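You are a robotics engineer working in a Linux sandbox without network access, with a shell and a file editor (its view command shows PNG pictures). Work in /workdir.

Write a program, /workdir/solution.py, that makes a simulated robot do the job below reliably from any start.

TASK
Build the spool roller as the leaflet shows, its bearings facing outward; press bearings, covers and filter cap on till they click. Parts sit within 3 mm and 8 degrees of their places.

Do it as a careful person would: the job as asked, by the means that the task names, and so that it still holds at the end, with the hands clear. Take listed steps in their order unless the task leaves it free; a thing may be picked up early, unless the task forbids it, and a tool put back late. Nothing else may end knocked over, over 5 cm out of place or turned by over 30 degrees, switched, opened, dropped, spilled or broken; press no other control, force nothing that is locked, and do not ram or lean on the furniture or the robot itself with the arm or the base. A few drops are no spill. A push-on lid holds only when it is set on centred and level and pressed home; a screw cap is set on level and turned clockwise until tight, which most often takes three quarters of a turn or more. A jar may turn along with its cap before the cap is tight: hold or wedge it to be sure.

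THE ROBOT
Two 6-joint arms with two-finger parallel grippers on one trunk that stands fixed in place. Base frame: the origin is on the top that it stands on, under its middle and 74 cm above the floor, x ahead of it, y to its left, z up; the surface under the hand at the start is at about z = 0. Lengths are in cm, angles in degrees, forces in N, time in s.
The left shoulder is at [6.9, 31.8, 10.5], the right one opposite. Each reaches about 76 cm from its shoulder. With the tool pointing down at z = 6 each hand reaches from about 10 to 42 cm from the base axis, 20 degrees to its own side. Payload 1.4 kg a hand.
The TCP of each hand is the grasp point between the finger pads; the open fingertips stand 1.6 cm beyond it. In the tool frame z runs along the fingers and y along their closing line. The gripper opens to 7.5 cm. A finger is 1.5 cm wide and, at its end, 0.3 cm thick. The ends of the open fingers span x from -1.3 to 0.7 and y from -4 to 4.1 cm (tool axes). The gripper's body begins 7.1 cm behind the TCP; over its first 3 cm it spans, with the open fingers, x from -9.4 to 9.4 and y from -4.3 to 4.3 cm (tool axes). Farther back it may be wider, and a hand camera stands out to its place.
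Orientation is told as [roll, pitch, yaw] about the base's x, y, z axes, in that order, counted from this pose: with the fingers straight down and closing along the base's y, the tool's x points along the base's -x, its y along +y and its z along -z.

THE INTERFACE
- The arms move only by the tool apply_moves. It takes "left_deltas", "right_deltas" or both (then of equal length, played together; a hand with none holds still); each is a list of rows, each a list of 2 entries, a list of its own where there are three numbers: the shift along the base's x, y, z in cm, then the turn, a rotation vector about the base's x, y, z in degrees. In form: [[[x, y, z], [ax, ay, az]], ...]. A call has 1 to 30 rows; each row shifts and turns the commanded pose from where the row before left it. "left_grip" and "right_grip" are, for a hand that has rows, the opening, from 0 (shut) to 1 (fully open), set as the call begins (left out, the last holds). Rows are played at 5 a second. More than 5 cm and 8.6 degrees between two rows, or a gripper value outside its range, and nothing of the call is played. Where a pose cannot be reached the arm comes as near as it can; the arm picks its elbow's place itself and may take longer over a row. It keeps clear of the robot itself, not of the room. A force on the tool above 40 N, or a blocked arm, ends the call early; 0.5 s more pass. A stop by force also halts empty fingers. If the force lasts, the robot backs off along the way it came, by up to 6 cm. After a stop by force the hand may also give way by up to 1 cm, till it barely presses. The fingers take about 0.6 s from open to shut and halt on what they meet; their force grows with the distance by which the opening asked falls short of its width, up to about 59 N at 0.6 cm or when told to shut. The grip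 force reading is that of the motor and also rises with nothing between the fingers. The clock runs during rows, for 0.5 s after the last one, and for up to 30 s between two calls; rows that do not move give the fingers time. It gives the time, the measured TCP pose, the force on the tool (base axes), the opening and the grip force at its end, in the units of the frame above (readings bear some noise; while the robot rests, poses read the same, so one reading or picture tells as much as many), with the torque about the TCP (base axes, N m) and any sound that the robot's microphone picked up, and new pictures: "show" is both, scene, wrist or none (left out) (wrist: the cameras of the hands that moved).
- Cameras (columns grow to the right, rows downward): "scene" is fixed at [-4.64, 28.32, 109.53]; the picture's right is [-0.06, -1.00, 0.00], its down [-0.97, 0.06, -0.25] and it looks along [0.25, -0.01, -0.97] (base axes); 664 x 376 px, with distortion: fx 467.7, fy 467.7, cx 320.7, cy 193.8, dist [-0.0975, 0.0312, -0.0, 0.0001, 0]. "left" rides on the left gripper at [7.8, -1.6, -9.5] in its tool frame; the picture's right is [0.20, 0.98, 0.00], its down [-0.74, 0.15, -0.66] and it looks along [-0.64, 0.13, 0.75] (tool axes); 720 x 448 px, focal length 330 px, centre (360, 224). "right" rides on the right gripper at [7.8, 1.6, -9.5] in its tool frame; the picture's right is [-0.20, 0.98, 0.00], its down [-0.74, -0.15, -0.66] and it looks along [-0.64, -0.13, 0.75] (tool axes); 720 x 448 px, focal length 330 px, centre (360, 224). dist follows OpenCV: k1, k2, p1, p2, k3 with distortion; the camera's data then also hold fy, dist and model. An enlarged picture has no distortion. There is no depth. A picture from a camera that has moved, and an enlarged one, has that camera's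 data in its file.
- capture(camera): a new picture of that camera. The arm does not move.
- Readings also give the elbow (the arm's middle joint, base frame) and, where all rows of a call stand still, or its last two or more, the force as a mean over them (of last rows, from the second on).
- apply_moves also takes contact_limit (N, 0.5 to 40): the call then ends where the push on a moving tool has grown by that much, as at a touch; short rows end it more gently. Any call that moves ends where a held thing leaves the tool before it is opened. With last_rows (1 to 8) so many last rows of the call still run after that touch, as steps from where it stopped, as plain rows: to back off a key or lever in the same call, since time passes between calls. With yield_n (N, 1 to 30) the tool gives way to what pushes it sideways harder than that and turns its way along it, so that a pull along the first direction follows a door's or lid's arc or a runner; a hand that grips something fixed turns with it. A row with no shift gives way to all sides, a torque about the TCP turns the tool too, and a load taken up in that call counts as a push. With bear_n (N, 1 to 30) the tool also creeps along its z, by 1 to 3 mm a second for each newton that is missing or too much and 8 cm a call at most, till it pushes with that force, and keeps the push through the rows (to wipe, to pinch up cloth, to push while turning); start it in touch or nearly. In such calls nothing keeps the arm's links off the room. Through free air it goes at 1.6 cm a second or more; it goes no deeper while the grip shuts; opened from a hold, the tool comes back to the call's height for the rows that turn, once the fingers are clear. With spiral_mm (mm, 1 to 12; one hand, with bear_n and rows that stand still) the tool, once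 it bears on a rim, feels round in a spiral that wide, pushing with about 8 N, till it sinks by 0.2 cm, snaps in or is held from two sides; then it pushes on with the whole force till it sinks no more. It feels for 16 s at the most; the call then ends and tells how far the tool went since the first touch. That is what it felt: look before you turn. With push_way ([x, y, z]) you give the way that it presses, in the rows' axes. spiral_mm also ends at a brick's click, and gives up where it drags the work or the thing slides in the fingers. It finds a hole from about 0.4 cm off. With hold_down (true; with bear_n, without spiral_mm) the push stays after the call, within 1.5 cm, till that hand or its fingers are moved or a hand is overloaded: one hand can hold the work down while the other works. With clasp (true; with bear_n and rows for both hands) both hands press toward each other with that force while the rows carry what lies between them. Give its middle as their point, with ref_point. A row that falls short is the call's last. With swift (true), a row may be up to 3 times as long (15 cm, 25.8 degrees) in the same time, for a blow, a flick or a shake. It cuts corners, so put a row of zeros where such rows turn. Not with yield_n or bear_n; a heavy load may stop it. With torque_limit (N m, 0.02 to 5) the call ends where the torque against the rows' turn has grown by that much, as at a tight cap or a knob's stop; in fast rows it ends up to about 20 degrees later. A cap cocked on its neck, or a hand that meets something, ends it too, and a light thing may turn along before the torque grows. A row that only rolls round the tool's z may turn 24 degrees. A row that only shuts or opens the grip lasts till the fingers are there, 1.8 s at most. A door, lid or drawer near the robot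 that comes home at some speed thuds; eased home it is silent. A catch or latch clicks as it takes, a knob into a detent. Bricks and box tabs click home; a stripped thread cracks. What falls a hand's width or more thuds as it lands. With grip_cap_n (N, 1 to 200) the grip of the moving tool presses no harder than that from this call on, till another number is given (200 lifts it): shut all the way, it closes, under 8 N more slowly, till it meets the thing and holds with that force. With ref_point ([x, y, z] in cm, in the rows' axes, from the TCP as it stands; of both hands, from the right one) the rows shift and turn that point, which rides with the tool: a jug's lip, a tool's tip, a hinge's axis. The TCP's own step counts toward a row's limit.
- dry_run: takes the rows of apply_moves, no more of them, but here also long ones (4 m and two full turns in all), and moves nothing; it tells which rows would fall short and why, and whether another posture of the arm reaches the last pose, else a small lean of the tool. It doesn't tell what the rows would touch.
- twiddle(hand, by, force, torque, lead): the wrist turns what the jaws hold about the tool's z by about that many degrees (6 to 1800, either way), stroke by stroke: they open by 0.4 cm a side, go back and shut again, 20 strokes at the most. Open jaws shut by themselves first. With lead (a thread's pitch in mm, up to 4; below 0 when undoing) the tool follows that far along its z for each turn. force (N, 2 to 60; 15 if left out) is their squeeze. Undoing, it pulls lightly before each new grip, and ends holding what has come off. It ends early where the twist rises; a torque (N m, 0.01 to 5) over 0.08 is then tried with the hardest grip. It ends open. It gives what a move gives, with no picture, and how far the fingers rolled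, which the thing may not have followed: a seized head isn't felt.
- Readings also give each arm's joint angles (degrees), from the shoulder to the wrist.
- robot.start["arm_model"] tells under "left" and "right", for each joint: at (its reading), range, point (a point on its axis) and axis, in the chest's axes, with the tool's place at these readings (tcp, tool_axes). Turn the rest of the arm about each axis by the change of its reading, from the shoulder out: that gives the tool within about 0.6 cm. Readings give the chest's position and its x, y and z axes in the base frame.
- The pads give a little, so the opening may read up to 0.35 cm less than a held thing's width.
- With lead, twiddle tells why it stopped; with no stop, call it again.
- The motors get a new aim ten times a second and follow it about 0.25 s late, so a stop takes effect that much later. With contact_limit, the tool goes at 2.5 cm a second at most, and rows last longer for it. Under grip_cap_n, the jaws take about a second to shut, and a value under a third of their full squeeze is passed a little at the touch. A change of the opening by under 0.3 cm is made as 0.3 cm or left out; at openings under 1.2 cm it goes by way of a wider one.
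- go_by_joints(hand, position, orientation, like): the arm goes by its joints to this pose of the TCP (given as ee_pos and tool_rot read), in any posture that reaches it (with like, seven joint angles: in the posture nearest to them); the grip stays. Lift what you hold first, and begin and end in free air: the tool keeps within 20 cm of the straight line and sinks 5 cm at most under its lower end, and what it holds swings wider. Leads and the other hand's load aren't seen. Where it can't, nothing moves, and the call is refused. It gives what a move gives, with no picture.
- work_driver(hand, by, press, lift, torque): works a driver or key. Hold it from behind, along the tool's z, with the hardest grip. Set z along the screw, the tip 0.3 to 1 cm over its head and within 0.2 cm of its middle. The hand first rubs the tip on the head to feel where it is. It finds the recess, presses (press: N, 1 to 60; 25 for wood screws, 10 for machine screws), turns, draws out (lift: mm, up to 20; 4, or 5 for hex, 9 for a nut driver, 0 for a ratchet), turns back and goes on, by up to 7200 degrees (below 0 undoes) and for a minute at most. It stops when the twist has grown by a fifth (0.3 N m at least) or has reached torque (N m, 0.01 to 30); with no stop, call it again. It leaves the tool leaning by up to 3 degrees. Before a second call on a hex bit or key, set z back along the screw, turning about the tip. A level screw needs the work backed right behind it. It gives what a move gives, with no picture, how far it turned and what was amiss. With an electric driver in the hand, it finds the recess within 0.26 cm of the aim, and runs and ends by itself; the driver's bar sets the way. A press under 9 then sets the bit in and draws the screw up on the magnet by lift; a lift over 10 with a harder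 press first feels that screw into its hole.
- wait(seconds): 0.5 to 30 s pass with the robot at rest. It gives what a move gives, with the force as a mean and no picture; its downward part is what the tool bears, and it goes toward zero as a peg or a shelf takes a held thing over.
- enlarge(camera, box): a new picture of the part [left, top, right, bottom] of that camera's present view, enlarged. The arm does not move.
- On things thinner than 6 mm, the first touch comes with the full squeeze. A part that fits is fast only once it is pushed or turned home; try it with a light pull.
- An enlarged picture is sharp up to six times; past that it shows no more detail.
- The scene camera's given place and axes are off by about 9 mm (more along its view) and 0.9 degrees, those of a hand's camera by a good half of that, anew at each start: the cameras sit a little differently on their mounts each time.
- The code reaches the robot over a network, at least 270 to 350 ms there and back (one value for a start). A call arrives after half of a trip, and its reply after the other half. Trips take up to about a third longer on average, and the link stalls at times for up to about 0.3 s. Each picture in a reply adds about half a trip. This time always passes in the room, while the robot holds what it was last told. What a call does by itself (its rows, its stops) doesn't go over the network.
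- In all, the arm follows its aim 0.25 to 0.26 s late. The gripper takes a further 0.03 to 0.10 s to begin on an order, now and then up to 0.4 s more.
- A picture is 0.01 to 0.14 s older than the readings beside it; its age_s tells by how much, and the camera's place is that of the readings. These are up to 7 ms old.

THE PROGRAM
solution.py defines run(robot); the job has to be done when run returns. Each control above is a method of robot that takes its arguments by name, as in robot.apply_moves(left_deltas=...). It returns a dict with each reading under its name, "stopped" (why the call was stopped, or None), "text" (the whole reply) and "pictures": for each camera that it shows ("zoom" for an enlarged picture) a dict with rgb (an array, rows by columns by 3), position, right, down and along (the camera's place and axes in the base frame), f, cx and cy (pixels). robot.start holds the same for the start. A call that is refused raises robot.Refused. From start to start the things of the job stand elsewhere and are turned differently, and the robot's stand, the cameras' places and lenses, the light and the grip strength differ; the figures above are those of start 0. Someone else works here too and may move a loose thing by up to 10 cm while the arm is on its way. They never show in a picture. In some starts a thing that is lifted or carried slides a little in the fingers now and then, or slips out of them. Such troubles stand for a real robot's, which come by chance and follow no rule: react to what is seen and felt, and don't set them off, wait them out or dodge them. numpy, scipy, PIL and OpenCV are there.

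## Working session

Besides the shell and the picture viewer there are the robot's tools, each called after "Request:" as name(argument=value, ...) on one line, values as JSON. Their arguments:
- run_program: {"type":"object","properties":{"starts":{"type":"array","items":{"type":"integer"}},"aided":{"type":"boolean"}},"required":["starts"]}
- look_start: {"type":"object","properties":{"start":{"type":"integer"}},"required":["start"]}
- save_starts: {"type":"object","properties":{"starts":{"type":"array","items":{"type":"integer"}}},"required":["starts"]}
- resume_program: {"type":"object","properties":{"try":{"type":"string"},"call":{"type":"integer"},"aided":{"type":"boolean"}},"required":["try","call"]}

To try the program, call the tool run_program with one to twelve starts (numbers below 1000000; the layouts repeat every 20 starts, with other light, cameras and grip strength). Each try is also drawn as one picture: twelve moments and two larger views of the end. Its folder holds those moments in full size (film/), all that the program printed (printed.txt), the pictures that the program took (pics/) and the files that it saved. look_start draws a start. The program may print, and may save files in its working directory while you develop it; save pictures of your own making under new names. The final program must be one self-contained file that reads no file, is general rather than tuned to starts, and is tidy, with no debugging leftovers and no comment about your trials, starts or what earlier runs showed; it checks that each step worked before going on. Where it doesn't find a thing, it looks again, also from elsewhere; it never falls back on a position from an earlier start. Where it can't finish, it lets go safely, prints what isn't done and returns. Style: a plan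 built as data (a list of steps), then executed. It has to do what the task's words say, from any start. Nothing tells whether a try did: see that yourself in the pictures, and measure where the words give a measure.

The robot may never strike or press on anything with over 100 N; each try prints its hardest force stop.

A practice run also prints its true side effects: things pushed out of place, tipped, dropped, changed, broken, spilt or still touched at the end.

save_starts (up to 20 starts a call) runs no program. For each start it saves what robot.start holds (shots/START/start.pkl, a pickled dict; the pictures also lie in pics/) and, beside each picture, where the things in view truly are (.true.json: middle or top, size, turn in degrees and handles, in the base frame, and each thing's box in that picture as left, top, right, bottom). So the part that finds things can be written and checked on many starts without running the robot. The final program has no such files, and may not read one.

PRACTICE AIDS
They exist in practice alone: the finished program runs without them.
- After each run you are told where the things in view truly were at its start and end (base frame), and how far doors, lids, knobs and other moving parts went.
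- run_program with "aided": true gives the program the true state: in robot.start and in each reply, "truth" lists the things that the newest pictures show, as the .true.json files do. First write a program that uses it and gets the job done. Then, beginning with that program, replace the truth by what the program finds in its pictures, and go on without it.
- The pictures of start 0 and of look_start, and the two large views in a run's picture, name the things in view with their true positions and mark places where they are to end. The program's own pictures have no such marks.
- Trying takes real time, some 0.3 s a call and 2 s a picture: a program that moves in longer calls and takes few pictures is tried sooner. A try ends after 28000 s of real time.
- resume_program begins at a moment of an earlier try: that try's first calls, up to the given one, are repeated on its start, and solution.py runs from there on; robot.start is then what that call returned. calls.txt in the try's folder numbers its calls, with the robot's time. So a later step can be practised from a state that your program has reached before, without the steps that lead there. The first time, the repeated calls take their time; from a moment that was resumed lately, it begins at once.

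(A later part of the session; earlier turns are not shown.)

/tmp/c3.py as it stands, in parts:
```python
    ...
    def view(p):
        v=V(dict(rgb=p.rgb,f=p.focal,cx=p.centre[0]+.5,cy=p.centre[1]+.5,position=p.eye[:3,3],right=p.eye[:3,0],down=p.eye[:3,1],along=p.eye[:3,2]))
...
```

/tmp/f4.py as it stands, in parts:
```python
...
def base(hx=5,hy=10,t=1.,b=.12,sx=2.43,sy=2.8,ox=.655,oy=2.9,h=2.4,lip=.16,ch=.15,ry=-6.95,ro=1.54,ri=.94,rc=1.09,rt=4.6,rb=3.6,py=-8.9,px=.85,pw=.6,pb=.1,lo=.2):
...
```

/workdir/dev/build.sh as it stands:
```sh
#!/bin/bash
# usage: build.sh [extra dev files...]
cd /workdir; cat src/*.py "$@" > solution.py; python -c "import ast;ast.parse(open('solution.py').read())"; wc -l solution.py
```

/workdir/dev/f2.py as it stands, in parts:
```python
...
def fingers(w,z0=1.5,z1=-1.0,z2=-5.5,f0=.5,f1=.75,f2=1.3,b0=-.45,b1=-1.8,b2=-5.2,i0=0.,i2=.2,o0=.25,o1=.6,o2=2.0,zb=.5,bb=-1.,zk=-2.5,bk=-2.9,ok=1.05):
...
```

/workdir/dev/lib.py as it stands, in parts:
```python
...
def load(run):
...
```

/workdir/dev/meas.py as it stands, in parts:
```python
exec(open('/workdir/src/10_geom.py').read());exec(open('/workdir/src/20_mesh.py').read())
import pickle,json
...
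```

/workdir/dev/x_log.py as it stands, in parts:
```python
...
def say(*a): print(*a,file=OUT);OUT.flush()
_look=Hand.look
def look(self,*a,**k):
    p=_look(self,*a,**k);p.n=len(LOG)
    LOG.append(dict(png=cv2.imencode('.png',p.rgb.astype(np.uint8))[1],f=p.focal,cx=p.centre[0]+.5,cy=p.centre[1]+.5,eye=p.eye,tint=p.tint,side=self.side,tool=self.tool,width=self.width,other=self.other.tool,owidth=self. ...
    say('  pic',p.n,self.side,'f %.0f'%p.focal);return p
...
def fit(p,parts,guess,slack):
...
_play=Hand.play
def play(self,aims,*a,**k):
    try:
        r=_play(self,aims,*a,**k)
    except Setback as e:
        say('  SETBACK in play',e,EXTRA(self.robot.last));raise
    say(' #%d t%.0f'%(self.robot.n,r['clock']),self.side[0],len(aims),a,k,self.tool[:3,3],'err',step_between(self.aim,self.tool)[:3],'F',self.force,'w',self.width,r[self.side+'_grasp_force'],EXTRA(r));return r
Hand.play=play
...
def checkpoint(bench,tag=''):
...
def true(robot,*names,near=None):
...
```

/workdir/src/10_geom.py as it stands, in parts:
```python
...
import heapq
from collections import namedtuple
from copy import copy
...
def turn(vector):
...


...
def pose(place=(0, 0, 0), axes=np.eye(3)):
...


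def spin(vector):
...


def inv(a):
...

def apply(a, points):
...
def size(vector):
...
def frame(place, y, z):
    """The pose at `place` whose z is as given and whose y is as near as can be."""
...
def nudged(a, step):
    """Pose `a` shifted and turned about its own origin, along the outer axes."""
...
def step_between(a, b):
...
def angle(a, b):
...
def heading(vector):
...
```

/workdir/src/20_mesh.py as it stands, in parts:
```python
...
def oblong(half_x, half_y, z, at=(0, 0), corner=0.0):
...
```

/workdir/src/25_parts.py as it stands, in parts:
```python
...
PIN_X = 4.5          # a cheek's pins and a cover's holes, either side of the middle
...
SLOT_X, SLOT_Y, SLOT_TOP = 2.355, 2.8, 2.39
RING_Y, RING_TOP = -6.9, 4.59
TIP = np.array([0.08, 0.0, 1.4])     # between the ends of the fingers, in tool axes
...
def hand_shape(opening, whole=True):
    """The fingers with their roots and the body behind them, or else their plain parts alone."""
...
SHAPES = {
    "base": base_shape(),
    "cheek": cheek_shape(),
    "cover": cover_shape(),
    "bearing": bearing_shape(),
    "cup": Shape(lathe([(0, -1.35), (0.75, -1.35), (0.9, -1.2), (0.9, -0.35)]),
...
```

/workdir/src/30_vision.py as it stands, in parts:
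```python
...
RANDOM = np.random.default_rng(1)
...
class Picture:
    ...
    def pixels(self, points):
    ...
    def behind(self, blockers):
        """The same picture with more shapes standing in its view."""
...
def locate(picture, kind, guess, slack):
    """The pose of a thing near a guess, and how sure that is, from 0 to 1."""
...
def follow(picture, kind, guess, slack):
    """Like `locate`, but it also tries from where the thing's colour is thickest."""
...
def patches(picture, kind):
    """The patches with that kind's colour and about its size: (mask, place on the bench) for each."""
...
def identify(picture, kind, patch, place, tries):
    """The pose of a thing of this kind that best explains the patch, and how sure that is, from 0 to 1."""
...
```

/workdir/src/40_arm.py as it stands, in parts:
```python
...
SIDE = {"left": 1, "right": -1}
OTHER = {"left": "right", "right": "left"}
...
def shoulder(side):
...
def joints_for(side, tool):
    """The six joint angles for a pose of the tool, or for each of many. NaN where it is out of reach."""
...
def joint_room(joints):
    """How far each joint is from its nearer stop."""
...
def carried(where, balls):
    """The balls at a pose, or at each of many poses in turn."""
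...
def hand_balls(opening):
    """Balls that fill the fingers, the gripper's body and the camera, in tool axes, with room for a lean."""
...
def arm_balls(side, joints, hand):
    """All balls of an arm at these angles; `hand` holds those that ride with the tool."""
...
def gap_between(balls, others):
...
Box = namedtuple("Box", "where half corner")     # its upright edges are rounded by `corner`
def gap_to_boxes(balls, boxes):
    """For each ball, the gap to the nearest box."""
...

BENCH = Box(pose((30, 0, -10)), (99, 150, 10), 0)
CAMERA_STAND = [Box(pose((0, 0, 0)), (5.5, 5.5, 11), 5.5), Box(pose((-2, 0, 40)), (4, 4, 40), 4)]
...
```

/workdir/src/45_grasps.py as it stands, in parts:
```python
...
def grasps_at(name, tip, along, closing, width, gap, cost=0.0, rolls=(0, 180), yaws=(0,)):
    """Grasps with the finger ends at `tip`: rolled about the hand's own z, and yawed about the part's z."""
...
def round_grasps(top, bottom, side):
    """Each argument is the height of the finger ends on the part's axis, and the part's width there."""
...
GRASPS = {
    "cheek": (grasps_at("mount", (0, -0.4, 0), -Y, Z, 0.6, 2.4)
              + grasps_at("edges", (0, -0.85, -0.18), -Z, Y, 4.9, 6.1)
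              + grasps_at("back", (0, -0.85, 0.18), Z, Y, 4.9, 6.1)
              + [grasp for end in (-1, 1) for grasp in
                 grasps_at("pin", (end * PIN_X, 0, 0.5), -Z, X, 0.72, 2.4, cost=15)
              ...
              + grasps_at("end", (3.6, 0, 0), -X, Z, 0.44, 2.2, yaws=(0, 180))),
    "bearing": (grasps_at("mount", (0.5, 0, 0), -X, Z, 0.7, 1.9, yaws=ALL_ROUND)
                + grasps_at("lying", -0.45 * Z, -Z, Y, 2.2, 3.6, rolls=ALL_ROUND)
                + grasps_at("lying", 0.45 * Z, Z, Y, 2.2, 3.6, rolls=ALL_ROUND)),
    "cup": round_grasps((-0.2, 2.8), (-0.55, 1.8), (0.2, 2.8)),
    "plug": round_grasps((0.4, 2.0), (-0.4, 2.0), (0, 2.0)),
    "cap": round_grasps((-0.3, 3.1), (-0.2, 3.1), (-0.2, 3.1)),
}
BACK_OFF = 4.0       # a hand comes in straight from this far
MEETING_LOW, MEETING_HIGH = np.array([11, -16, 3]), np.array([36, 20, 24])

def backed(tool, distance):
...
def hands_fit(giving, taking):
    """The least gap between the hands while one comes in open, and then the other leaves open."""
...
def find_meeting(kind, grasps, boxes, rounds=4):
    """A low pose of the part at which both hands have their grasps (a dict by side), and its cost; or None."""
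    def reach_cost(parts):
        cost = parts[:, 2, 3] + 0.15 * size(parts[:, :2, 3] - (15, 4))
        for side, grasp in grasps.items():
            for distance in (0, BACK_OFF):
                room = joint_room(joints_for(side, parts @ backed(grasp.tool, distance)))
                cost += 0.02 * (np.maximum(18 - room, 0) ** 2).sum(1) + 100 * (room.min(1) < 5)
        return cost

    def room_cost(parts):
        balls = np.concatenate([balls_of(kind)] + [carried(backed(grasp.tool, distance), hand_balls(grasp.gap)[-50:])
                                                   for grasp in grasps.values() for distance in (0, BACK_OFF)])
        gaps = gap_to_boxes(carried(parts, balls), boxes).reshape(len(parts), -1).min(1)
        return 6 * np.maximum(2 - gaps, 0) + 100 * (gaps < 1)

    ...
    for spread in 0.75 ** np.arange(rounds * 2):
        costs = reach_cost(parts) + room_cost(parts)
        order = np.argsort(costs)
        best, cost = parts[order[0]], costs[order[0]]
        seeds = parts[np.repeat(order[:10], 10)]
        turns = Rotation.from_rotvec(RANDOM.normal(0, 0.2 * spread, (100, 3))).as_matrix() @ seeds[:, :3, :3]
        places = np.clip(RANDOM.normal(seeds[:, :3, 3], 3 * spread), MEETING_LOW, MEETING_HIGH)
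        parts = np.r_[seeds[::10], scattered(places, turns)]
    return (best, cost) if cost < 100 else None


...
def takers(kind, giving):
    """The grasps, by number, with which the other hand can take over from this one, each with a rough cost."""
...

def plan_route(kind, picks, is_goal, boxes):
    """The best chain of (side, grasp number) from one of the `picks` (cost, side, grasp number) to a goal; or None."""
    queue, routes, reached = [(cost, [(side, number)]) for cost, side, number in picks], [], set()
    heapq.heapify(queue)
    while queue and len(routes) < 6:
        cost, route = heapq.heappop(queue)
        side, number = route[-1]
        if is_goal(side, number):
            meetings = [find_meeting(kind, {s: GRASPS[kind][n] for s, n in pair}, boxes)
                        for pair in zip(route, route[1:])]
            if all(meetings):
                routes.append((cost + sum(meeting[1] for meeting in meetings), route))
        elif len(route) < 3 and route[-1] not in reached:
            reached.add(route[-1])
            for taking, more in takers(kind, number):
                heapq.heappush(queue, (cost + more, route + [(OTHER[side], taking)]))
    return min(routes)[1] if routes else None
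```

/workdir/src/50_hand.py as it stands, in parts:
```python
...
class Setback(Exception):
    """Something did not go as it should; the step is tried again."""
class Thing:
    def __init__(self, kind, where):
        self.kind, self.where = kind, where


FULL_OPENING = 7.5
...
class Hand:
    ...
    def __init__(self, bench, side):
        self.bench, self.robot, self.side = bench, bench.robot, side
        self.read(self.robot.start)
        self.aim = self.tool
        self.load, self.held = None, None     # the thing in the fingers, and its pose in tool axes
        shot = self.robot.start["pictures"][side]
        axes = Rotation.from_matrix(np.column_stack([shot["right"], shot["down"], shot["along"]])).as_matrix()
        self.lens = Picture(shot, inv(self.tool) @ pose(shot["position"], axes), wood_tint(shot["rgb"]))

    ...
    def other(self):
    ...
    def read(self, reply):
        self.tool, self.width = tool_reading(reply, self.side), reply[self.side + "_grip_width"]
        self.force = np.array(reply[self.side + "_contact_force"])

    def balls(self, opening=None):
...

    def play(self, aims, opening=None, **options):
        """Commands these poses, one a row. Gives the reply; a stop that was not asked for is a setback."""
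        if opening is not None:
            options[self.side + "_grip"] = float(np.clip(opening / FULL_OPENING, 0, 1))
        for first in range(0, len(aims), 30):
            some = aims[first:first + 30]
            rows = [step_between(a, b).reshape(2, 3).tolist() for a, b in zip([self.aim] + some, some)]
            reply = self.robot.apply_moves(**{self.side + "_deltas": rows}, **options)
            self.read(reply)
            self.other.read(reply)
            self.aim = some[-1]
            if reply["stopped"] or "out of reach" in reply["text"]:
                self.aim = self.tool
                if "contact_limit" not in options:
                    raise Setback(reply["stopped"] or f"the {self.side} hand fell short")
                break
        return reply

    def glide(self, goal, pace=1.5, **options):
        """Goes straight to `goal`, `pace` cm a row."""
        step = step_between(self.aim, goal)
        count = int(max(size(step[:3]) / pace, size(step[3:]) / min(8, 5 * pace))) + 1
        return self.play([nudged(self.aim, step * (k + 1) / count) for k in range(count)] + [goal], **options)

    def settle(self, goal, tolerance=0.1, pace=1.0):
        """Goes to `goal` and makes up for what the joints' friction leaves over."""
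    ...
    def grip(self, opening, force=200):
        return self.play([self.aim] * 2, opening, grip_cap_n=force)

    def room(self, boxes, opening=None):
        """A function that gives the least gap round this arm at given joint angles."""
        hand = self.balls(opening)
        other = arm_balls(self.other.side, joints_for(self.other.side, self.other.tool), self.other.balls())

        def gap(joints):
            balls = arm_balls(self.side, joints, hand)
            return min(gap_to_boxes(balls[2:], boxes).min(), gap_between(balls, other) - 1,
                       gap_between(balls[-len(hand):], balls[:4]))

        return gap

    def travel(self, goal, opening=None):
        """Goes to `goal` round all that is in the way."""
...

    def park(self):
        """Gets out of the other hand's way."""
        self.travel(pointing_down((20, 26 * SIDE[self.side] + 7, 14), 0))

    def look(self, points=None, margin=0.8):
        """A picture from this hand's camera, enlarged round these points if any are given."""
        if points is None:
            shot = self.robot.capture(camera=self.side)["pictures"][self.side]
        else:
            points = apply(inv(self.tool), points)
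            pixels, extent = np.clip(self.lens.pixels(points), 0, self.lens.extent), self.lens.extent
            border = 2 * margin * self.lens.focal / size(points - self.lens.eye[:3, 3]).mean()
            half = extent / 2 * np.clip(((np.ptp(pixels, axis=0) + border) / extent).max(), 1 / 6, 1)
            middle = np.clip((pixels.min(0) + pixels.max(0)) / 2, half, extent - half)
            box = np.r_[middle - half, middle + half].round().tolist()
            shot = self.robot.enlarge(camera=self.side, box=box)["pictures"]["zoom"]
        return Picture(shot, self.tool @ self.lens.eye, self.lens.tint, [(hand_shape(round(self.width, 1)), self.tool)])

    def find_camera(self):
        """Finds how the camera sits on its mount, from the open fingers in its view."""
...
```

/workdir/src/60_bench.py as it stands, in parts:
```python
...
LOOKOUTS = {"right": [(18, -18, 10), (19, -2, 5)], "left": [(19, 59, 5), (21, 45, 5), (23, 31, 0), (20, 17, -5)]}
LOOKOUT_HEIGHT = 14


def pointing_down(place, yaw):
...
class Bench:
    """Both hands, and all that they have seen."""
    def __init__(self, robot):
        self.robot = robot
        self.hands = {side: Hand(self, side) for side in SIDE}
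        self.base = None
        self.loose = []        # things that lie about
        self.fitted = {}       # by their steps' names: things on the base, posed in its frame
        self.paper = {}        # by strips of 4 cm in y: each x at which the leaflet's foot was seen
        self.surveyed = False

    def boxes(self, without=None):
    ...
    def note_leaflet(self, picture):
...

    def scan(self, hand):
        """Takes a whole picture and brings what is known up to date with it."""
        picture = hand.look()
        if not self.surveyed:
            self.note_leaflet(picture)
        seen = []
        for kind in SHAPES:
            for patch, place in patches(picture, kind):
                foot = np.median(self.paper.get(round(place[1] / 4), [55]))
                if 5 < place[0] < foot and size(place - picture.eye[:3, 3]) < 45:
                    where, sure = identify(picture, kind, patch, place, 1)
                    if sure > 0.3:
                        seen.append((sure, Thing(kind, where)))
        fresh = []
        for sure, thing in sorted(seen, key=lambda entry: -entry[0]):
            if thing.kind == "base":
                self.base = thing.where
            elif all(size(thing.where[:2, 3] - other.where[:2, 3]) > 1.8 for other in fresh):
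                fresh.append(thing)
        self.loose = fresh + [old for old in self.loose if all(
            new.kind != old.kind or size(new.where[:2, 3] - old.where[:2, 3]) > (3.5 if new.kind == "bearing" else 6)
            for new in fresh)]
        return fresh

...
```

```bash
cd /workdir && python - <<'E'
p='src/40_arm.py';s=open(p).read()
s=s.replace('BENCH = Box(pose((30, 0, -10)), (99, 150, 10), 0)','BENCH = Box(pose((30, 0, -10)), (99, 150, 11.5), 0)     # as high as the boards on it')
open(p,'w').write(s)

p='src/45_grasps.py';s=open(p).read()
s=s.replace('grasps_at("mount", (0.5, 0, 0), -X, Z, 0.7, 1.9','grasps_at("mount", (0.56, 0, 0), -X, Z, 0.7, 1.9').replace('-0.45 * Z, -Z','-0.3 * Z, -Z').replace('0.45 * Z, Z','0.3 * Z, Z')
s=s.replace('"cup": round_grasps((-0.2, 2.8)','"cup": round_grasps((-0.05, 2.8)').replace('"plug": round_grasps((0.4, 2.0), (-0.4, 2.0)','"plug": round_grasps((0.5, 2.0), (-0.5, 2.0)')
s=s.replace('BACK_OFF = 4.0 ','BACK_OFF = 4.5 ').replace('np.array([11, -16, 3]), np.array([36, 20, 24])','np.array([11, -10, 6.5]), np.array([36, 16, 24])')
s=s.replace('0.15 * size(parts[:, :2, 3] - (15, 4))','0.25 * size(parts[:, :2, 3] - (16, 2))')
s=s.replace('return 6 * np.maximum(2 - gaps, 0) + 100 * (gaps < 1)','return 4 * np.maximum(3 - gaps, 0) + 100 * (gaps < 1.2)')
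a=s.index('def plan_route')
s=s[:a]+'''def plan_route(kind, starts, toll, end_cost, boxes):
    """The best chain of holds (side, grasp number) from one of the `starts` (cost, hold); or None.
    `toll(hold)` is the cost of taking a hold, `end_cost(route)` that of ending with this route."""
    queue, routes, reached = [(cost + toll(hold), [hold]) for cost, hold in starts], [], set()
    heapq.heapify(queue)

    @lru_cache(None)
    def meeting_cost(*holds):
        return find_meeting(kind, {side: GRASPS[kind][number] for side, number in holds}, boxes, 2)[1]

    while queue and len(routes) < 8:
        cost, route = heapq.heappop(queue)
        total = cost + end_cost(route)
        for pair in zip(route, route[1:]):
            total += meeting_cost(*pair) if total < np.inf else 0
        if total < np.inf:
            routes.append((total, route))
        elif len(route) < 3 and route[-1] not in reached:
            reached.add(route[-1])
            side, number = route[-1]
            for taking, more in takers(kind, number):
                heapq.heappush(queue, (cost + more + toll((OTHER[side], taking)), route + [(OTHER[side], taking)]))
    return min(routes)[1] if routes else None


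'''
s=s.replace('"""A low pose of the part at which both hands have their grasps (a dict by side), and its cost; or None."""','"""A low pose of the part at which both hands have their grasps (a dict by side), and its cost."""')
s=s.replace('return (best, cost) if cost < 100 else None','return best, cost if cost < 100 else np.inf')
open(p,'w').write(s)

p='src/10_geom.py';s=open(p).read()
s=s.replace('from collections import namedtuple','from collections import Counter, namedtuple')
open(p,'w').write(s)

p='src/50_hand.py';s=open(p).read()
s=s.replace('''        self.load, self.held = None, None     # the thing in the fingers, and its pose in tool axes
''','''        self.load, self.held, self.grasp = None, None, None     # a thing, its pose in tool axes, the grasp's number
        self.way_back = []                                      # poses that lead out of a tight place, last first
''')
a=s.index('    def play(');b=s.index('    def glide(')
s=s[:a]+'''    def play(self, aims, opening=None, **options):
        """Commands these poses, one a row. A stop that was not asked for is a setback."""
        if opening is not None:
            options[self.side + "_grip"] = float(np.clip(opening / FULL_OPENING, 0, 1))
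        for first in range(0, len(aims), 30):
            some = aims[first:first + 30]
            rows = [step_between(a, b).reshape(2, 3).tolist() for a, b in zip([self.aim] + some, some)]
            reply = self.bench.listen(self.robot.apply_moves(**{self.side + "_deltas": rows}, **options))
            self.read(reply)
            self.other.read(reply)
            trouble = reply["stopped"] or "out of reach" in reply["text"] and f"the {self.side} hand fell short"
            self.aim = self.tool if trouble else some[-1]
            if self.load and self.width < 0.15:
                self.lose_load()
            if trouble and "contact_limit" not in options:
                raise Setback(trouble)

    def lose_load(self):
        thing, self.load = self.load, None
        thing.where = pose((self.tool @ self.held)[:3, 3] * [1, 1, 0] + Z)
        self.bench.loose.append(thing)
        raise Setback(f"the {thing.kind} slipped out of the {self.side} hand")

'''+s[b:]
s=s.replace('        return self.play([nudged(self.aim, step *','        self.play([nudged(self.aim, step *').replace('        return self.play([self.aim] * 2, opening','        self.play([self.aim] * 2, opening')
s=s.replace('''        self.force = np.array(reply[self.side + "_contact_force"])
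''','')
a=s.index('    def park(');b=s.index('    def look(')
s=s[:a]+'''    def back_out(self):
        while self.way_back:
            self.glide(self.way_back.pop(), 0.8)

    def park(self):
        """Gets out of the other hand's way."""
        berth = pointing_down((20, 26 * SIDE[self.side] + 7, 14), 0)
        if size(step_between(self.tool, berth)) > 6:
            self.travel(berth)

'''+s[b:]
s=s.replace('shot = self.robot.capture(camera=self.side)["pictures"][self.side]','shot = self.bench.listen(self.robot.capture(camera=self.side))["pictures"][self.side]')
s=s.replace('shot = self.robot.enlarge(camera=self.side, box=box)["pictures"]["zoom"]','shot = self.bench.listen(self.robot.enlarge(camera=self.side, box=box))["pictures"]["zoom"]')
open(p,'w').write(s)

p='src/60_bench.py';s=open(p).read()
s=s.replace('''LOOKOUT_HEIGHT = 14
''','''MORE_LOOKOUTS = [("right", 13, -6, 70), ("left", 13, 14, -75), ("left", 14, 50, 60), ("left", 29, 52, 30),
                 ("left", 32, 36, 0), ("left", 30, 20, -20), ("right", 30, -8, 30), ("right", 29, -24, 0),
                 ("right", 20, -40, -40), ("left", 23, 36, -100), ("left", 23, 26, 95), ("right", 23, -34, 95)]
LOOKOUT_HEIGHT = 14
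''')
s=s.replace('''        self.surveyed = False
''','''        self.failed = Counter()     # how often each kind of thing was tried in vain with each hold
        self.clicks = 0
        self.surveyed = False

    def listen(self, reply):
        self.clicks += sum(str(reply.get("heard")).count(word) for word in ("snap", "click"))
        return reply

    def assembly(self):
        """The shapes of the base and of all that is on it, posed in its frame."""
        return [(SHAPES["base"], pose())] + [(SHAPES[thing.kind], thing.where) for thing in self.fitted.values()]
''',1)
a=s.index('    def scan(')
s=s[:a]+'''    def find_base(self, picture, slack=(1.2, 4)):
        """Finds the base where it was, or else anywhere in the picture. Tells whether it did."""
        def tried(guess, slack):
            where, match = fit(picture, self.assembly(), guess, slack)
            corners = picture.pixels(apply(where, oblong(4, 8, 1)))
            in_view = ((corners > 0) & (corners < picture.extent)).all(1).sum() >= 2
            return where, match * (in_view and angle(where[:3, 2], Z) < 12 and abs(where[2, 3]) < 4)

        results = [tried(self.base, slack) if self.base is not None else (None, 0)]
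        if results[0][1] < 0.78:
            for patch, place in patches(picture, "base"):
                guess = identify(picture, "base", patch, place, 1)[0]
                middle, yaw = guess[:3, 3] * [1, 1, 0], heading(guess[:3, 0])
                results += [tried(pose(middle, turn((yaw + flip) * Z)), (1.2, 4)) for flip in (0, 180)]
        where, match = max(results, key=lambda result: result[1])
        if match > 0.7:
            self.base = where
        return match > 0.7

    def scan(self, hand):
        """Takes a whole picture, brings what is known up to date with it, and gives the loose things in it."""
        picture = hand.look()
        if not self.surveyed:
            self.note_leaflet(picture)
        self.find_base(picture)
        picture = picture.behind([(SHAPES[thing.kind], self.base @ thing.where) for thing in self.fitted.values()])
        seen = []
        for kind in {step.kind: 0 for step in PLAN if step.name not in self.fitted}:
            for patch, place in patches(picture, kind):
                foot = np.median(self.paper.get(round(place[1] / 4), [55]))
                if 3 < place[0] < foot and size(place - picture.eye[:3, 3]) < 45:
                    where, sure = identify(picture, kind, patch, place, 1)
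                    if sure > 0.3:
                        seen.append(Thing(kind, where, sure))
        fresh = []
        for thing in sorted(seen, key=lambda thing: -thing.sure):
            if all(size(thing.place[:2] - other.place[:2]) > 1.8 for other in fresh):
                fresh.append(thing)
        self.loose = fresh + [old for old in self.loose if all(
            new.kind != old.kind or size(new.place[:2] - old.place[:2]) > (3.5 if new.kind == "bearing" else 6)
            for new in fresh)]
        return fresh

    def look_from(self, side, x, y, yaw):
        hand = self.hands[side]
        hand.other.park()
        hand.travel(pointing_down((x, y, LOOKOUT_HEIGHT), yaw), 1.5)
        self.scan(hand)

    def survey(self):
        for side, lookouts in LOOKOUTS.items():
            hand = self.hands[side]
            for number, (x, y, yaw) in enumerate(lookouts):
                hand.travel(pointing_down((x, y, LOOKOUT_HEIGHT), yaw), 1.5 if number else FULL_OPENING)
                if number == 0:
                    hand.find_camera()
                    hand.grip(1.5)
                self.scan(hand)
            hand.park()
        for lookout in MORE_LOOKOUTS:
            if self.base is None:
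                self.look_from(*lookout)
        if self.base is None:
            raise Setback("the base is nowhere to be seen")
        self.surveyed = True


'''
open(p,'w').write(s)
p='src/50_hand.py';s=open(p).read()
s=s.replace('''    def __init__(self, kind, where):
        self.kind, self.where = kind, where
''','''    def __init__(self, kind, where, sure=1.0):
        self.kind, self.where, self.sure = kind, where, sure

    @property
    def place(self):
        return self.where[:3, 3]

    @property
    def outline(self):
        return apply(self.where, SHAPES[self.kind].corners)
''')
open(p,'w').write(s)
E
cat > src/28_plan.py <<'E'
# ---------------------------------------------------------------- the plan

# `seat` is the part's place in the base's frame; `cheek` is the step of the cheek whose pins take it, if any.
Step = namedtuple("Step", "name kind seat cheek", defaults=[None])

NEAR = Step("near cheek", "cheek", frame((-SLOT_X, SLOT_Y, 4.28), Z, -X))
FAR = Step("far cheek", "cheek", frame((SLOT_X, SLOT_Y, 4.28), Z, X))
PLAN = [
    NEAR,
    FAR,
    Step("first near bearing", "bearing", NEAR.seat @ pose((PIN_X, 0, 0.7)), NEAR),
    Step("second near bearing", "bearing", NEAR.seat @ pose((-PIN_X, 0, 0.7)), NEAR),
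    Step("near cover", "cover", NEAR.seat @ pose((0, 0, 1.32)), NEAR),
    Step("first far bearing", "bearing", FAR.seat @ pose((-PIN_X, 0, 0.7)), FAR),
    Step("second far bearing", "bearing", FAR.seat @ pose((PIN_X, 0, 0.7)), FAR),
    Step("far cover", "cover", FAR.seat @ pose((0, 0, 1.32)), FAR),
    Step("filter cup", "cup", pose((0, RING_Y, 4.94))),
    Step("felt plug", "plug", pose((0, RING_Y, 6.0))),
    Step("filter cap", "cap", pose((0, RING_Y, 6.86))),
]

# How a part goes in, by its distance from the seat: where it first touches, how far the hand aims,
# and how near it has to be before it is let go. `squeeze` is the grip in N.
Fit = namedtuple("Fit", "touch aim near squeeze")
FITS = {
    "cheek": Fit(1.4, -0.5, 0.35, 40),
    "bearing": Fit(1.35, 0.25, 0.85, 30),
    "cover": Fit(0.6, -0.4, 0.42, 40),
    "cup": Fit(1.0, -0.4, 0.3, 15),
    "plug": Fit(1.55, -0.1, 0.6, 7),
    "cap": Fit(1.6, -0.1, 0.5, 20),
}


E
cat > src/70_fetch.py <<'E'
# ---------------------------------------------------------------- fetching a part

SURE = 0.3
SPINS = [spin(yaw * Z) for yaw in range(0, 360, 2)]
FLIPS = SPINS + [turned @ spin(180 * X) for turned in SPINS]
# The turns that leave a part as it is.
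ALIKE = {"cheek": SPINS[:1], "cover": SPINS[::90], "bearing": FLIPS, "plug": FLIPS, "cup": SPINS, "cap": SPINS}


def nearest_alike(kind, where, wanted):
    """Of the poses at which the part looks as it does at `where`, the one turned most like `wanted`."""
    options = where @ np.array(ALIKE[kind])
    return options[(options[:, :3, :3] * wanted[:3, :3]).sum((1, 2)).argmax()]


def sight(hand, thing, slack):
    """Finds anew where a thing is."""
    where, sure = follow(hand.look(thing.outline, 0.5 + 2 * slack[0]), thing.kind, thing.where, slack)
    if sure < SURE:
        raise Setback(f"the {thing.kind} is not where it was")
    thing.where = nearest_alike(thing.kind, where, thing.where)


def sight_held(hand):
    """Finds how the load sits in the fingers."""
    thing = hand.load
    thing.where = hand.tool @ hand.held
    picture = hand.look(thing.outline, 0.8)
    results = [locate(picture, thing.kind, thing.where, (0.2, 4))]
    for swing in (0, -15, 15, -35, 35):
        if max(sure for _, sure in results) < 0.5:
            guess = hand.tool @ pose(Z) @ spin(swing * Y) @ pose(-Z) @ hand.held
            results.append(locate(picture, thing.kind, guess, (0.4, 8)))
    where, sure = max(results, key=lambda result: result[1])
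    if sure < 0.2:
        raise Setback(f"the {thing.kind} does not show in the {hand.side} hand")
    thing.where = nearest_alike(thing.kind, where, thing.where)
    hand.held = inv(hand.tool) @ thing.where


def sight_offered(hand, thing, slack):
    """Finds anew where the thing is that the other hand holds out."""
    giver = hand.other
    giver_at, opening = inv(giver.held), round(giver.width, 1)
    picture = hand.look(thing.outline, 1 + 2.5 * slack[0])
    both = [(SHAPES[thing.kind], pose()), (hand_shape(opening, False), giver_at)]
    results = []
    for spread in (0, 0, 1, 1, 1.5, 1.5, 1.5, 1.5):
        if len(results) < 2 or max(match for _, match in results) < 0.7:
            results.append(fit(picture, both, pose(RANDOM.normal(0, spread * slack[0], 3)) @ thing.where, slack))
    where, match = max(results, key=lambda result: result[1])
    if match < 0.5:
        raise Setback(f"the {hand.side} camera does not show the {thing.kind} in the other hand")
    thing.where = fit(picture.behind([(hand_shape(opening), where @ giver_at)]), both[:1], where, (0.08, 1.5))[0]


def take(hand, thing, number, sighting):
    """Brings the open fingers round the thing, steering by the camera, and shuts them."""
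    grasp = GRASPS[thing.kind][number]
    hand.bench.failed[thing.kind, hand.side, number] += 1
    hand.travel(backed(thing.where @ grasp.tool, BACK_OFF), grasp.gap)
    sighting(hand, thing, (1.2, 5))
    for distance, tolerance in ((2.2, 0.4), (0, 0.15)):
        hand.way_back = [backed(thing.where @ grasp.tool, BACK_OFF)]
        for _ in range(3):
            hand.settle(backed(thing.where @ grasp.tool, distance), 0.7 * tolerance)
            sighting(hand, thing, (tolerance, 3))
            miss = step_between(hand.tool, backed(thing.where @ grasp.tool, distance))
            if size(miss[:3]) < tolerance and size(miss[3:]) < 5:
                break
        if size(miss[:3]) > 2.5 * tolerance:
            raise Setback(f"the {hand.side} hand does not get to the {thing.kind}")
    hand.grip(0, FITS[thing.kind].squeeze)
    if not max(0.15, grasp.width - 0.5) < hand.width < grasp.width + 0.25:
        hand.grip(grasp.gap)
        raise Setback(f"the fingers did not close on the {thing.kind} as they should")
    hand.load, hand.held, hand.grasp, hand.way_back = thing, inv(grasp.tool), number, []
    hand.bench.failed[thing.kind, hand.side, number] -= 1


def let_go(hand, opening):
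    hand.load, hand.way_back = None, [backed(hand.aim, BACK_OFF)]
    hand.grip(opening)
    hand.back_out()


def pick_up(hand, thing, number):
    take(hand, thing, number, sight)
    hand.bench.loose.remove(thing)
    hand.glide(pose(BACK_OFF * Z) @ hand.aim, 1)
    sight_held(hand)


def hand_over(giver, number):
    taker, thing = giver.other, giver.load
    giving, taking = GRASPS[thing.kind][giver.grasp], GRASPS[thing.kind][number]
    grasps = {giver.side: giving._replace(tool=inv(giver.held)), taker.side: taking}
    meeting, cost = find_meeting(thing.kind, grasps, giver.bench.boxes())
    if cost == np.inf:
        raise Setback("there is no room to change hands")
    taker.park()
    giver.travel(meeting @ inv(giver.held))
    sight_held(giver)
    take(taker, thing, number, sight_offered)
    let_go(giver, giving.gap)
    giver.park()
    sight_held(taker)


def set_down(hand):
    """Lays the load on a free patch of the bench."""
    thing, bench = hand.load, hand.bench
    hand.other.park()
    spots = np.array([(x, y, 1, 0) for x in (13, 15, 17) for y in range(-6, 15, 2)], float)
    spot = spots[np.minimum(gap_to_boxes(spots, bench.boxes()[1:]), 9).argmax(), :2]
    tool = pointing_down((*spot, 0), -80 * SIDE[hand.side])
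    tool[2, 3] = 3 - carried(tool, hand.balls())[:, 2].min()
    hand.travel(tool)
    hand.glide(pose(-5 * Z) @ hand.aim, 0.2, contact_limit=5)
    thing.where = hand.tool @ hand.held
    bench.loose.append(thing)
    let_go(hand, hand.width + 1.2)


def vantage(hand, place):
    """The cost and the pose of the hand's best view of this place, just ahead of its fingers."""
    room, options = hand.room(hand.bench.boxes(), alone=True), [(np.inf, None)]
    outward = turn(heading(place - shoulder(hand.side)) * Z)
    for lean in (0, 12, 25, 40, -15, -30):
        for roll in (0, -45, 45, -90, 90):
            tool = backed(pose(place, outward @ turn(-lean * Y)) @ pointing_down((0, 0, 0), roll), 9)
            joints = joints_for(hand.side, tool)
            if joint_room(joints).min() > 3 and room(joints) > 1:
                options.append((abs(lean) / 5 + abs(roll) / 45 + 3 * max(0, 3.5 - room(joints))
                                + 1.5 * RANDOM.random() + 2 * (hand.side == "left"), tool))
    return min(options, key=lambda option: option[0])


def examine(bench, thing):
    """Has a close look where the thing is believed to be. Gives what it finds of that kind, with its exact pose."""
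    for _ in range(3):
        place = thing.place * [1, 1, 0] + 2 * Z
        cost, tool, hand = min(((*vantage(h, place), h) for h in bench.hands.values()), key=lambda view: view[0])
        if tool is not None:
            hand.other.park()
            hand.travel(tool, 1.5)
        bench.loose.remove(thing)
        fresh = [new for new in bench.scan(hand) if new.kind == thing.kind] if tool is not None else []
        if not fresh:
            return None
        thing = min(fresh, key=lambda new: size(new.place - place))
        if size(thing.place - place) < 5:
            break
    picture = hand.look(thing.outline, 1.2)
    results = [identify(picture, thing.kind, patch, place, 2) for patch, place in patches(picture, thing.kind)
               if size(place - thing.place) < 3.5] + [locate(picture, thing.kind, thing.where, (0.4, 8))]
    thing.where, thing.sure = max(results, key=lambda result: result[1])
    if thing.sure > 0.4:
        return thing
    bench.loose.remove(thing)
    return None


def find(bench, kind):
    """A loose thing of this kind. If none is where it was seen, the hands look round for it."""
    lookouts = [(side, *lookout) for side in LOOKOUTS for lookout in LOOKOUTS[side]] + MORE_LOOKOUTS
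    for lookout in [None] + lookouts:
        if lookout:
            bench.look_from(*lookout)
        for _ in range(4):
            known = [thing for thing in bench.loose if thing.kind == kind]
            thing = known and examine(bench, max(known, key=lambda thing: thing.sure))
            if thing:
                return thing
    raise Setback(f"no {kind} is to be seen")


def reach_cost(side, tool):
    """What it costs to come down to this pose of the tool and to leave it again."""
    lean = angle(tool[:3, 2], -Z)
    room = joint_room(joints_for(side, np.array([tool, backed(tool, BACK_OFF), pose(BACK_OFF * Z) @ tool]))).min()
    return lean / 3 + max(0, 15 - room) if lean < 45 and room > 3 else np.inf


def picks_for(bench, thing):
    """The holds with which the thing can be picked up, each with its cost."""
    picks, boxes = [], bench.boxes(thing)[1:]
    for side in SIDE:
        for number, grasp in enumerate(GRASPS[thing.kind]):
            tool = thing.where @ grasp.tool
            if reach_cost(side, tool) < np.inf:
                balls = arm_balls(side, joints_for(side, tool), hand_balls(grasp.gap))
                gap = gap_to_boxes(balls, boxes).min()
                if gap > -0.2 and (balls[:, 2] - balls[:, 3]).min() > thing.outline[:, 2].min() - 0.3:
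                    cost = grasp.cost + reach_cost(side, tool) + 3 * max(0, 3 - gap) + 40 * max(0, 0.5 - gap)
                    picks.append((cost, (side, number)))
    return picks


def mounting(bench, step, grasp):
    """The cost and the pose of the left hand's best way to hold a part at its seat with this grasp."""
    turns = ALIKE[step.kind][::len(ALIKE[step.kind]) // 90 and 15 or 1]
    tools = [bench.base @ step.seat @ turned @ grasp.tool for turned in turns]
    options = [(reach_cost("left", tool) + abs(joints_for("left", tool)[5]) / 20, tool) for tool in tools
               if angle(tool[:3, 2], -bench.base[:3, 2]) < 5]
    return min(options, key=lambda option: np.nan_to_num(option[0], nan=np.inf), default=(np.inf, None))


def sits_well(hand):
    """Whether the load is still held as its grasp has it, so that the fingers won't be in the way."""
    slip = step_between(inv(GRASPS[hand.load.kind][hand.grasp].tool), hand.held)
    deeper = {"bearing": 0.3, "cup": 0.4, "plug": 0.6}.get(hand.load.kind, 0.9)
    return slip[2] > -deeper and abs(slip[0]) < 1.5 and size(slip[3:]) < 25


def fetch(bench, step):
    """Gets a part into the left hand, held so that it can be put in."""
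    grasps, route = GRASPS[step.kind], []

    @lru_cache(None)
    def mounting_cost(side, number):
        return mounting(bench, step, grasps[number])[0] if side == "left" else np.inf

    def toll(hold):
        return sum(count * (8 + 4 * (number == hold[1])) for (kind, side, number), count in bench.failed.items()
                   if kind == step.kind and side == hold[0] and grasps[number].name == grasps[hold[1]].name)

    for _ in range(4):
        holder = next((hand for hand in bench.hands.values() if hand.load), None)
        if holder:
            if not route:
                sight_held(holder)
            if mounting_cost(holder.side, holder.grasp) < np.inf and sits_well(holder):
                return
            thing, starts = holder.load, [(0, (holder.side, holder.grasp))]
        else:
            thing = find(bench, step.kind)
            starts = picks_for(bench, thing)
        route = plan_route(step.kind, starts, toll,
                           lambda holds: mounting_cost(*holds[-1]) if len(holds) > bool(holder) else np.inf,
                           bench.boxes(thing))
        if not starts:
            thing.sure = 0
            raise Setback(f"the {step.kind} cannot be got at")
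        holds = route or [min(starts)[1]]
        if not holder:
            pick_up(bench.hands[holds[0][0]], thing, holds[0][1])
        for side, number in holds[1:]:
            hand_over(bench.hands[OTHER[side]], number)
        if not route:
            set_down(bench.hands[holds[0][0]])
    raise Setback(f"the {step.kind} does not come to sit well in the fingers")


E
cat > src/80_mount.py <<'E'
# ---------------------------------------------------------------- putting a part in its place

class Fitter:
    """Does one step of the plan, with the left hand."""

    def __init__(self, bench, step):
        self.bench, self.step, self.hand, self.fit = bench, step, bench.hands["left"], FITS[step.kind]

    @property
    def seat(self):
        """The part's place. A cheek has play in its slot, and its pins move with it."""
        seat, cheek = self.step.seat, self.step.cheek
        place = apply(self.bench.fitted[cheek.name].where @ inv(cheek.seat), seat[:3, 3]) if cheek else seat[:3, 3]
        return self.bench.base @ pose(place, seat[:3, :3])

    @property
    def outward(self):
        return self.seat[:3, 1 if self.step.kind == "cheek" else 2]

    def tool_for(self, distance):
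        """The pose of the hand that has the load this far out from its seat."""
        seat = nearest_alike(self.step.kind, self.seat, self.upright @ self.hand.held)
        return pose(distance * self.outward) @ seat @ inv(self.hand.held)

    def distance(self):
        return ((self.hand.tool @ self.hand.held)[:3, 3] - self.seat[:3, 3]) @ self.outward

    def sight(self, slack=(0.3, 2)):
        """Finds the base anew, and the cheek that takes the part."""
        bench, hand, cheek = self.bench, self.hand, self.step.cheek
        picture = hand.look().behind([(SHAPES[self.step.kind], hand.tool @ hand.held)] if hand.load else [])
        if not bench.find_base(picture, slack):
            raise Setback("the base is not where it was")
        if cheek:
            names = [step.name for step in PLAN if step is cheek or step.cheek is cheek]
            group = [bench.fitted[name] for name in names if name in bench.fitted]
            parts = [(SHAPES[thing.kind], inv(group[0].where) @ thing.where) for thing in group]
            rest = [(shape, bench.base @ at) for shape, at in bench.assembly() if all(at is not t.where for t in group)]
            where = fit(picture.behind(rest), parts, bench.base @ cheek.seat, (0.15, 3))[0]
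            for thing, (_, at) in zip(group, parts):
                thing.where = inv(bench.base) @ where @ at
        return picture

    def line_up(self):
        """Brings the load to just short of where it first touches."""
        hand, distance = self.hand, self.fit.touch + 0.4
        hand.other.park()
        for _ in range(3):
            cost, self.upright = mounting(self.bench, self.step, GRASPS[self.step.kind][hand.grasp])
            hand.travel(pose(3.5 * Z) @ self.tool_for(distance + 0.7))
            self.sight((1.2, 4))
            if size((hand.tool - self.tool_for(distance + 0.7))[:2, 3]) < 3:
                break
        sight_held(hand)
        if not sits_well(hand):
            raise Setback(f"the {self.step.kind} has slid in the fingers")
        hand.way_back = [pose(3.5 * Z) @ self.tool_for(distance + 0.7), self.tool_for(distance + 0.7)]
        hand.glide(pose(2 * Z) @ self.tool_for(distance + 0.7))
        hand.glide(self.tool_for(distance + 0.7), 0.7)
        self.sight()
        for _ in range(4):
            hand.settle(self.tool_for(distance), 0.08)
            self.sight()
            if size(np.cross((hand.tool - self.tool_for(distance))[:3, 3], self.outward)) < 0.12:
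                break

    def feel_in(self):
        """Pushes the load lightly toward its seat, and circles wider and wider till it goes in."""
        hand, outward = self.hand, self.outward
        hand.glide(pose((self.fit.aim - self.distance()) * outward) @ hand.aim, 0.2)
        centre, across = hand.aim, self.seat[:3, 0]
        for radius in (0, 0.25, 0.4, 0.55, 0.7):
            if radius:
                hand.play([nudged(centre, np.r_[radius * turn(a * outward) @ across,
                                                4 * radius * np.sin(np.radians(2 * a)) * outward])
                           for a in range(0, 390, 30)] + [centre] * 2)
            if self.distance() < self.fit.near + 0.1:
                self.sight()
                if self.distance() < self.fit.near:
                    return
        raise Setback(f"the {self.step.name} does not go in")

    def release(self):
        hand, step = self.hand, self.step
        where = pose(max(self.distance(), 0) * self.outward) @ self.seat if step.cheek else self.seat
        hand.glide(pose(((hand.tool - hand.aim)[:3, 3] @ self.outward) * self.outward) @ hand.aim)
        self.bench.fitted[step.name] = Thing(step.kind, inv(self.bench.base) @ where)
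        let_go(hand, hand.width + (0.5 if step.cheek else 1.2))

    def astride(self, height, outward):
        """The pose of the hand over the part's seat, its finger ends this high and this far out from the cheek."""
        tip = apply(self.seat, (0, height, outward - (inv(self.step.cheek.seat) @ self.step.seat)[2, 3]))
        return frame(tip, self.outward * (self.outward @ self.upright[:3, 1]), -self.seat[:3, 1]) @ pose(-TIP)

    def pinch_bearing(self):
        """Squeezes bearing and cheek together, with the end of the outer finger resting on the pin."""
        hand = self.hand
        hand.settle(self.astride(2.4, 0.75), 0.3)
        hand.way_back = [self.astride(5, 0.75)]
        hand.grip(3.5)
        self.sight()
        hand.settle(self.astride(0.75, 0.7), 0.12)
        hand.glide(pose(-0.2 * self.outward) @ hand.aim, opening=1.65)
        hand.glide(backed(hand.aim, -0.8), 0.2)
        hand.grip(0)
        hand.grip(2.8)
        hand.back_out()

    def put_in(self):
        fetch(self.bench, self.step)
        self.line_up()
        self.feel_in()
        self.release()


E
python - <<'E'
p='/workdir/src/50_hand.py';s=open(p).read()
s=s.replace('def room(self, boxes, opening=None):','def room(self, boxes, opening=None, alone=False):').replace('gap_between(balls, other) - 1,','np.inf if alone else gap_between(balls, other) - 1,')
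open(p,'w').write(s)
p='/workdir/dev/x_log.py';s=open(p).read()
s=s.replace("        r=_play(self,aims,*a,**k)\n","        _play(self,aims,*a,**k);r=self.robot.last\n").replace("'F',self.force","'F',np.array(r[self.side+'_contact_force'])")
s+='''def _wrap(owner,name,before=None,after=None):
    f=owner[name] if isinstance(owner,dict) else getattr(owner,name)
    def g(*a,**k):
        if before: before(*a)
        r=f(*a,**k)
        if after: after(r,*a)
        return r
    owner.__setitem__(name,g) if isinstance(owner,dict) else setattr(owner,name,g)
G=globals()
_wrap(G,'plan_route',lambda *a:CPU.append(time.process_time()),lambda r,kind,*a:say('ROUTE',kind,r and [(s[0],n,GRASPS[kind][n].name) for s,n in r],'cpu %.0f'%(time.process_time()-CPU.pop())))
CPU=[]
_wrap(G,'take',lambda h,t,n,s:say('TAKE',h.side,t.kind,GRASPS[t.kind][n].name,t.place))
_wrap(G,'sight_held',None,lambda r,h:say('HELD',h.side,'slip',step_between(inv(GRASPS[h.load.kind][h.grasp].tool),h.held)))
_wrap(G,'set_down',lambda h:say('SETDOWN',h.side))
_wrap(Fitter,'sight',None,lambda r,f,*a:f.hand.load and say('OFF',(inv(f.seat)@f.hand.tool@f.hand.held)[:3,3],step_between(f.tool_for(0),f.hand.tool)[3:]))
_wrap(Fitter,'line_up',lambda f:checkpoint(f.bench,'in hand '+f.step.name))
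_wrap(Fitter,'feel_in',lambda f:say('FEEL'),lambda r,f:checkpoint(f.bench,'is in '+f.step.name))
_init=Setback.__init__
def _si(s,*a): _init(s,*a);say('SETBACK',*a)
Setback.__init__=_si
'''
open(p,'w').write(s)
E
cat > dev/t_route.py <<'E'
exec(open('/workdir/dev/lib.py').read())
class B(Bench):
    def __init__(s,bx,by): s.base=pose((bx,by,0));s.loose=[];s.fitted={st.name:Thing(st.kind,st.seat) for st in PLAN[:8]};s.paper={k:[48] for k in range(0,11)};s.surveyed=True
def test(kind,place,yaw,tilt,bx=23.8,by=16,step=None):
    b=B(bx,by);st=step or [s for s in PLAN if s.kind==kind][-1];t=Thing(kind,pose(place,turn(yaw*Z)@turn(tilt*X)));t0=time.time()
    mc=lru_cache(None)(lambda side,n:mounting(b,st,GRASPS[kind][n])[0] if side=='left' else np.inf)
    S=picks_for(b,t);r=plan_route(kind,S,lambda h:0,lambda h:mc(*h[-1]),b.boxes(t));G=GRASPS[kind]
    print(kind,place,yaw,tilt,len(S),r and [(s[0],n,G[n].name) for s,n in r],r and ['gap %.2f z %.0f c %.0f'%(hands_fit(G[a[1]],G[c[1]]),*(lambda m:(m[0][2,3],m[1]))(find_meeting(kind,{a[0]:G[a[1]],c[0]:G[c[1]]},b.boxes()))) for a,c in zip(r,r[1:])],'%.0fs'%(time.time()-t0))
if __name__=='__main__':
    test('cheek',(30,45,2),30,0);test('cheek',(40,55,2),200,10,step=PLAN[0])
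    test('cover',(33,-10,2),30,0);test('cover',(39,9,2),70,0);test('bearing',(24,0,2),0,0);test('bearing',(20,34,1),0,0);test('bearing',(14,20,1),30,90)
    for k in ('cup','plug','cap'):
        test(k,(30,50,2),0,0);test(k,(30,50,2),50,90);test(k,(20,50,2),0,180)
    test('cup',(30,60,1.4),200,60);test('cap',(40,55,2),130,25)
E
python dev/t_route.py
```

```text
cheek (30, 45, 2) 30 0 5 [('l', 2, 'edges'), ('r', 9, 'corner'), ('l', 0, 'mount')] ['gap 2.89 z 7 c 10', 'gap 2.37 z 10 c 10'] 5s
cheek (40, 55, 2) 200 10 2 [('l', 11, 'pin'), ('r', 9, 'corner'), ('l', 1, 'mount')] ['gap 5.91 z 8 c 12', 'gap 2.70 z 11 c 14'] 3s
cover (33, -10, 2) 30 0 2 [('r', 4, 'rib'), ('l', 0, 'mount')] ['gap 0.75 z 6 c 7'] 1s
cover (39, 9, 2) 70 0 4 [('l', 4, 'rib'), ('r', 15, 'end'), ('l', 0, 'mount')] ['gap 4.93 z 8 c 10', 'gap 1.66 z 8 c 8'] 3s
bearing (24, 0, 2) 0 0 18 [('r', 24, 'lying'), ('l', 12, 'mount')] ['gap 0.42 z 6 c 8'] 3s
bearing (20, 34, 1) 0 0 8 [('l', 33, 'lying'), ('r', 19, 'mount'), ('l', 1, 'mount')] ['gap 0.42 z 7 c 9', 'gap 0.37 z 6 c 7'] 5s
bearing (14, 20, 1) 30 90 3 [('l', 6, 'mount')] [] 2s
cup (30, 50, 2) 0 0 8 [('l', 9, 'mount')] [] 0s
cup (30, 50, 2) 50 90 7 [('l', 31, 'side'), ('r', 12, 'bottom'), ('l', 4, 'mount')] ['gap 0.77 z 6 c 10', 'gap 0.79 z 17 c 20'] 5s
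cup (20, 50, 2) 0 180 8 None None 3s
plug (30, 50, 2) 0 0 8 [('l', 8, 'mount')] [] 0s
plug (30, 50, 2) 50 90 5 [('l', 30, 'side'), ('r', 0, 'mount'), ('l', 18, 'bottom')] ['gap 0.33 z 6 c 9', 'gap 1.08 z 16 c 18'] 5s
plug (20, 50, 2) 0 180 8 [('l', 13, 'bottom')] [] 0s
cap (30, 50, 2) 0 0 8 [('l', 9, 'mount')] [] 0s
cap (30, 50, 2) 50 90 9 [('l', 57, 'side'), ('r', 74, 'side'), ('l', 2, 'mount')] ['gap 0.65 z 8 c 9', 'gap 1.07 z 9 c 11'] 7s
cap (20, 50, 2) 0 180 8 None None 2s
cup (30, 60, 1.4) 200 60 5 [('l', 55, 'side'), ('r', 72, 'side'), ('l', 9, 'mount')] ['gap 0.52 z 8 c 8', 'gap 0.82 z 8 c 11'] 4s
cap (40, 55, 2) 130 25 3 [('l', 55, 'side'), ('r', 72, 'side'), ('l', 3, 'mount')] ['gap 0.65 z 7 c 9', 'gap 1.07 z 7 c 11'] 4s
```

```bash
cd /workdir
cat > dev/x_t6.py <<'E'
@logged
def run(robot):
    b=Bench(robot);b.survey();L=b.hands['left']
    T=lambda:true(robot,'bearing','cheek','cover','base',near=L.tool[:3,3])
    for st in PLAN[:5]:
        checkpoint(b,'begin '+st.name)
        f=Fitter(b,st);f.put_in();T()
        if st.kind=='bearing':
            n=b.clicks
            for k in range(3):
                if b.clicks==n: f.pinch_bearing()
            b.fitted[st.name].where=inv(b.base)@f.seat;T()
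    f.sight();T()
E
dev/build.sh dev/x_log.py dev/x_t6.py
```

```text
1626 solution.py
```

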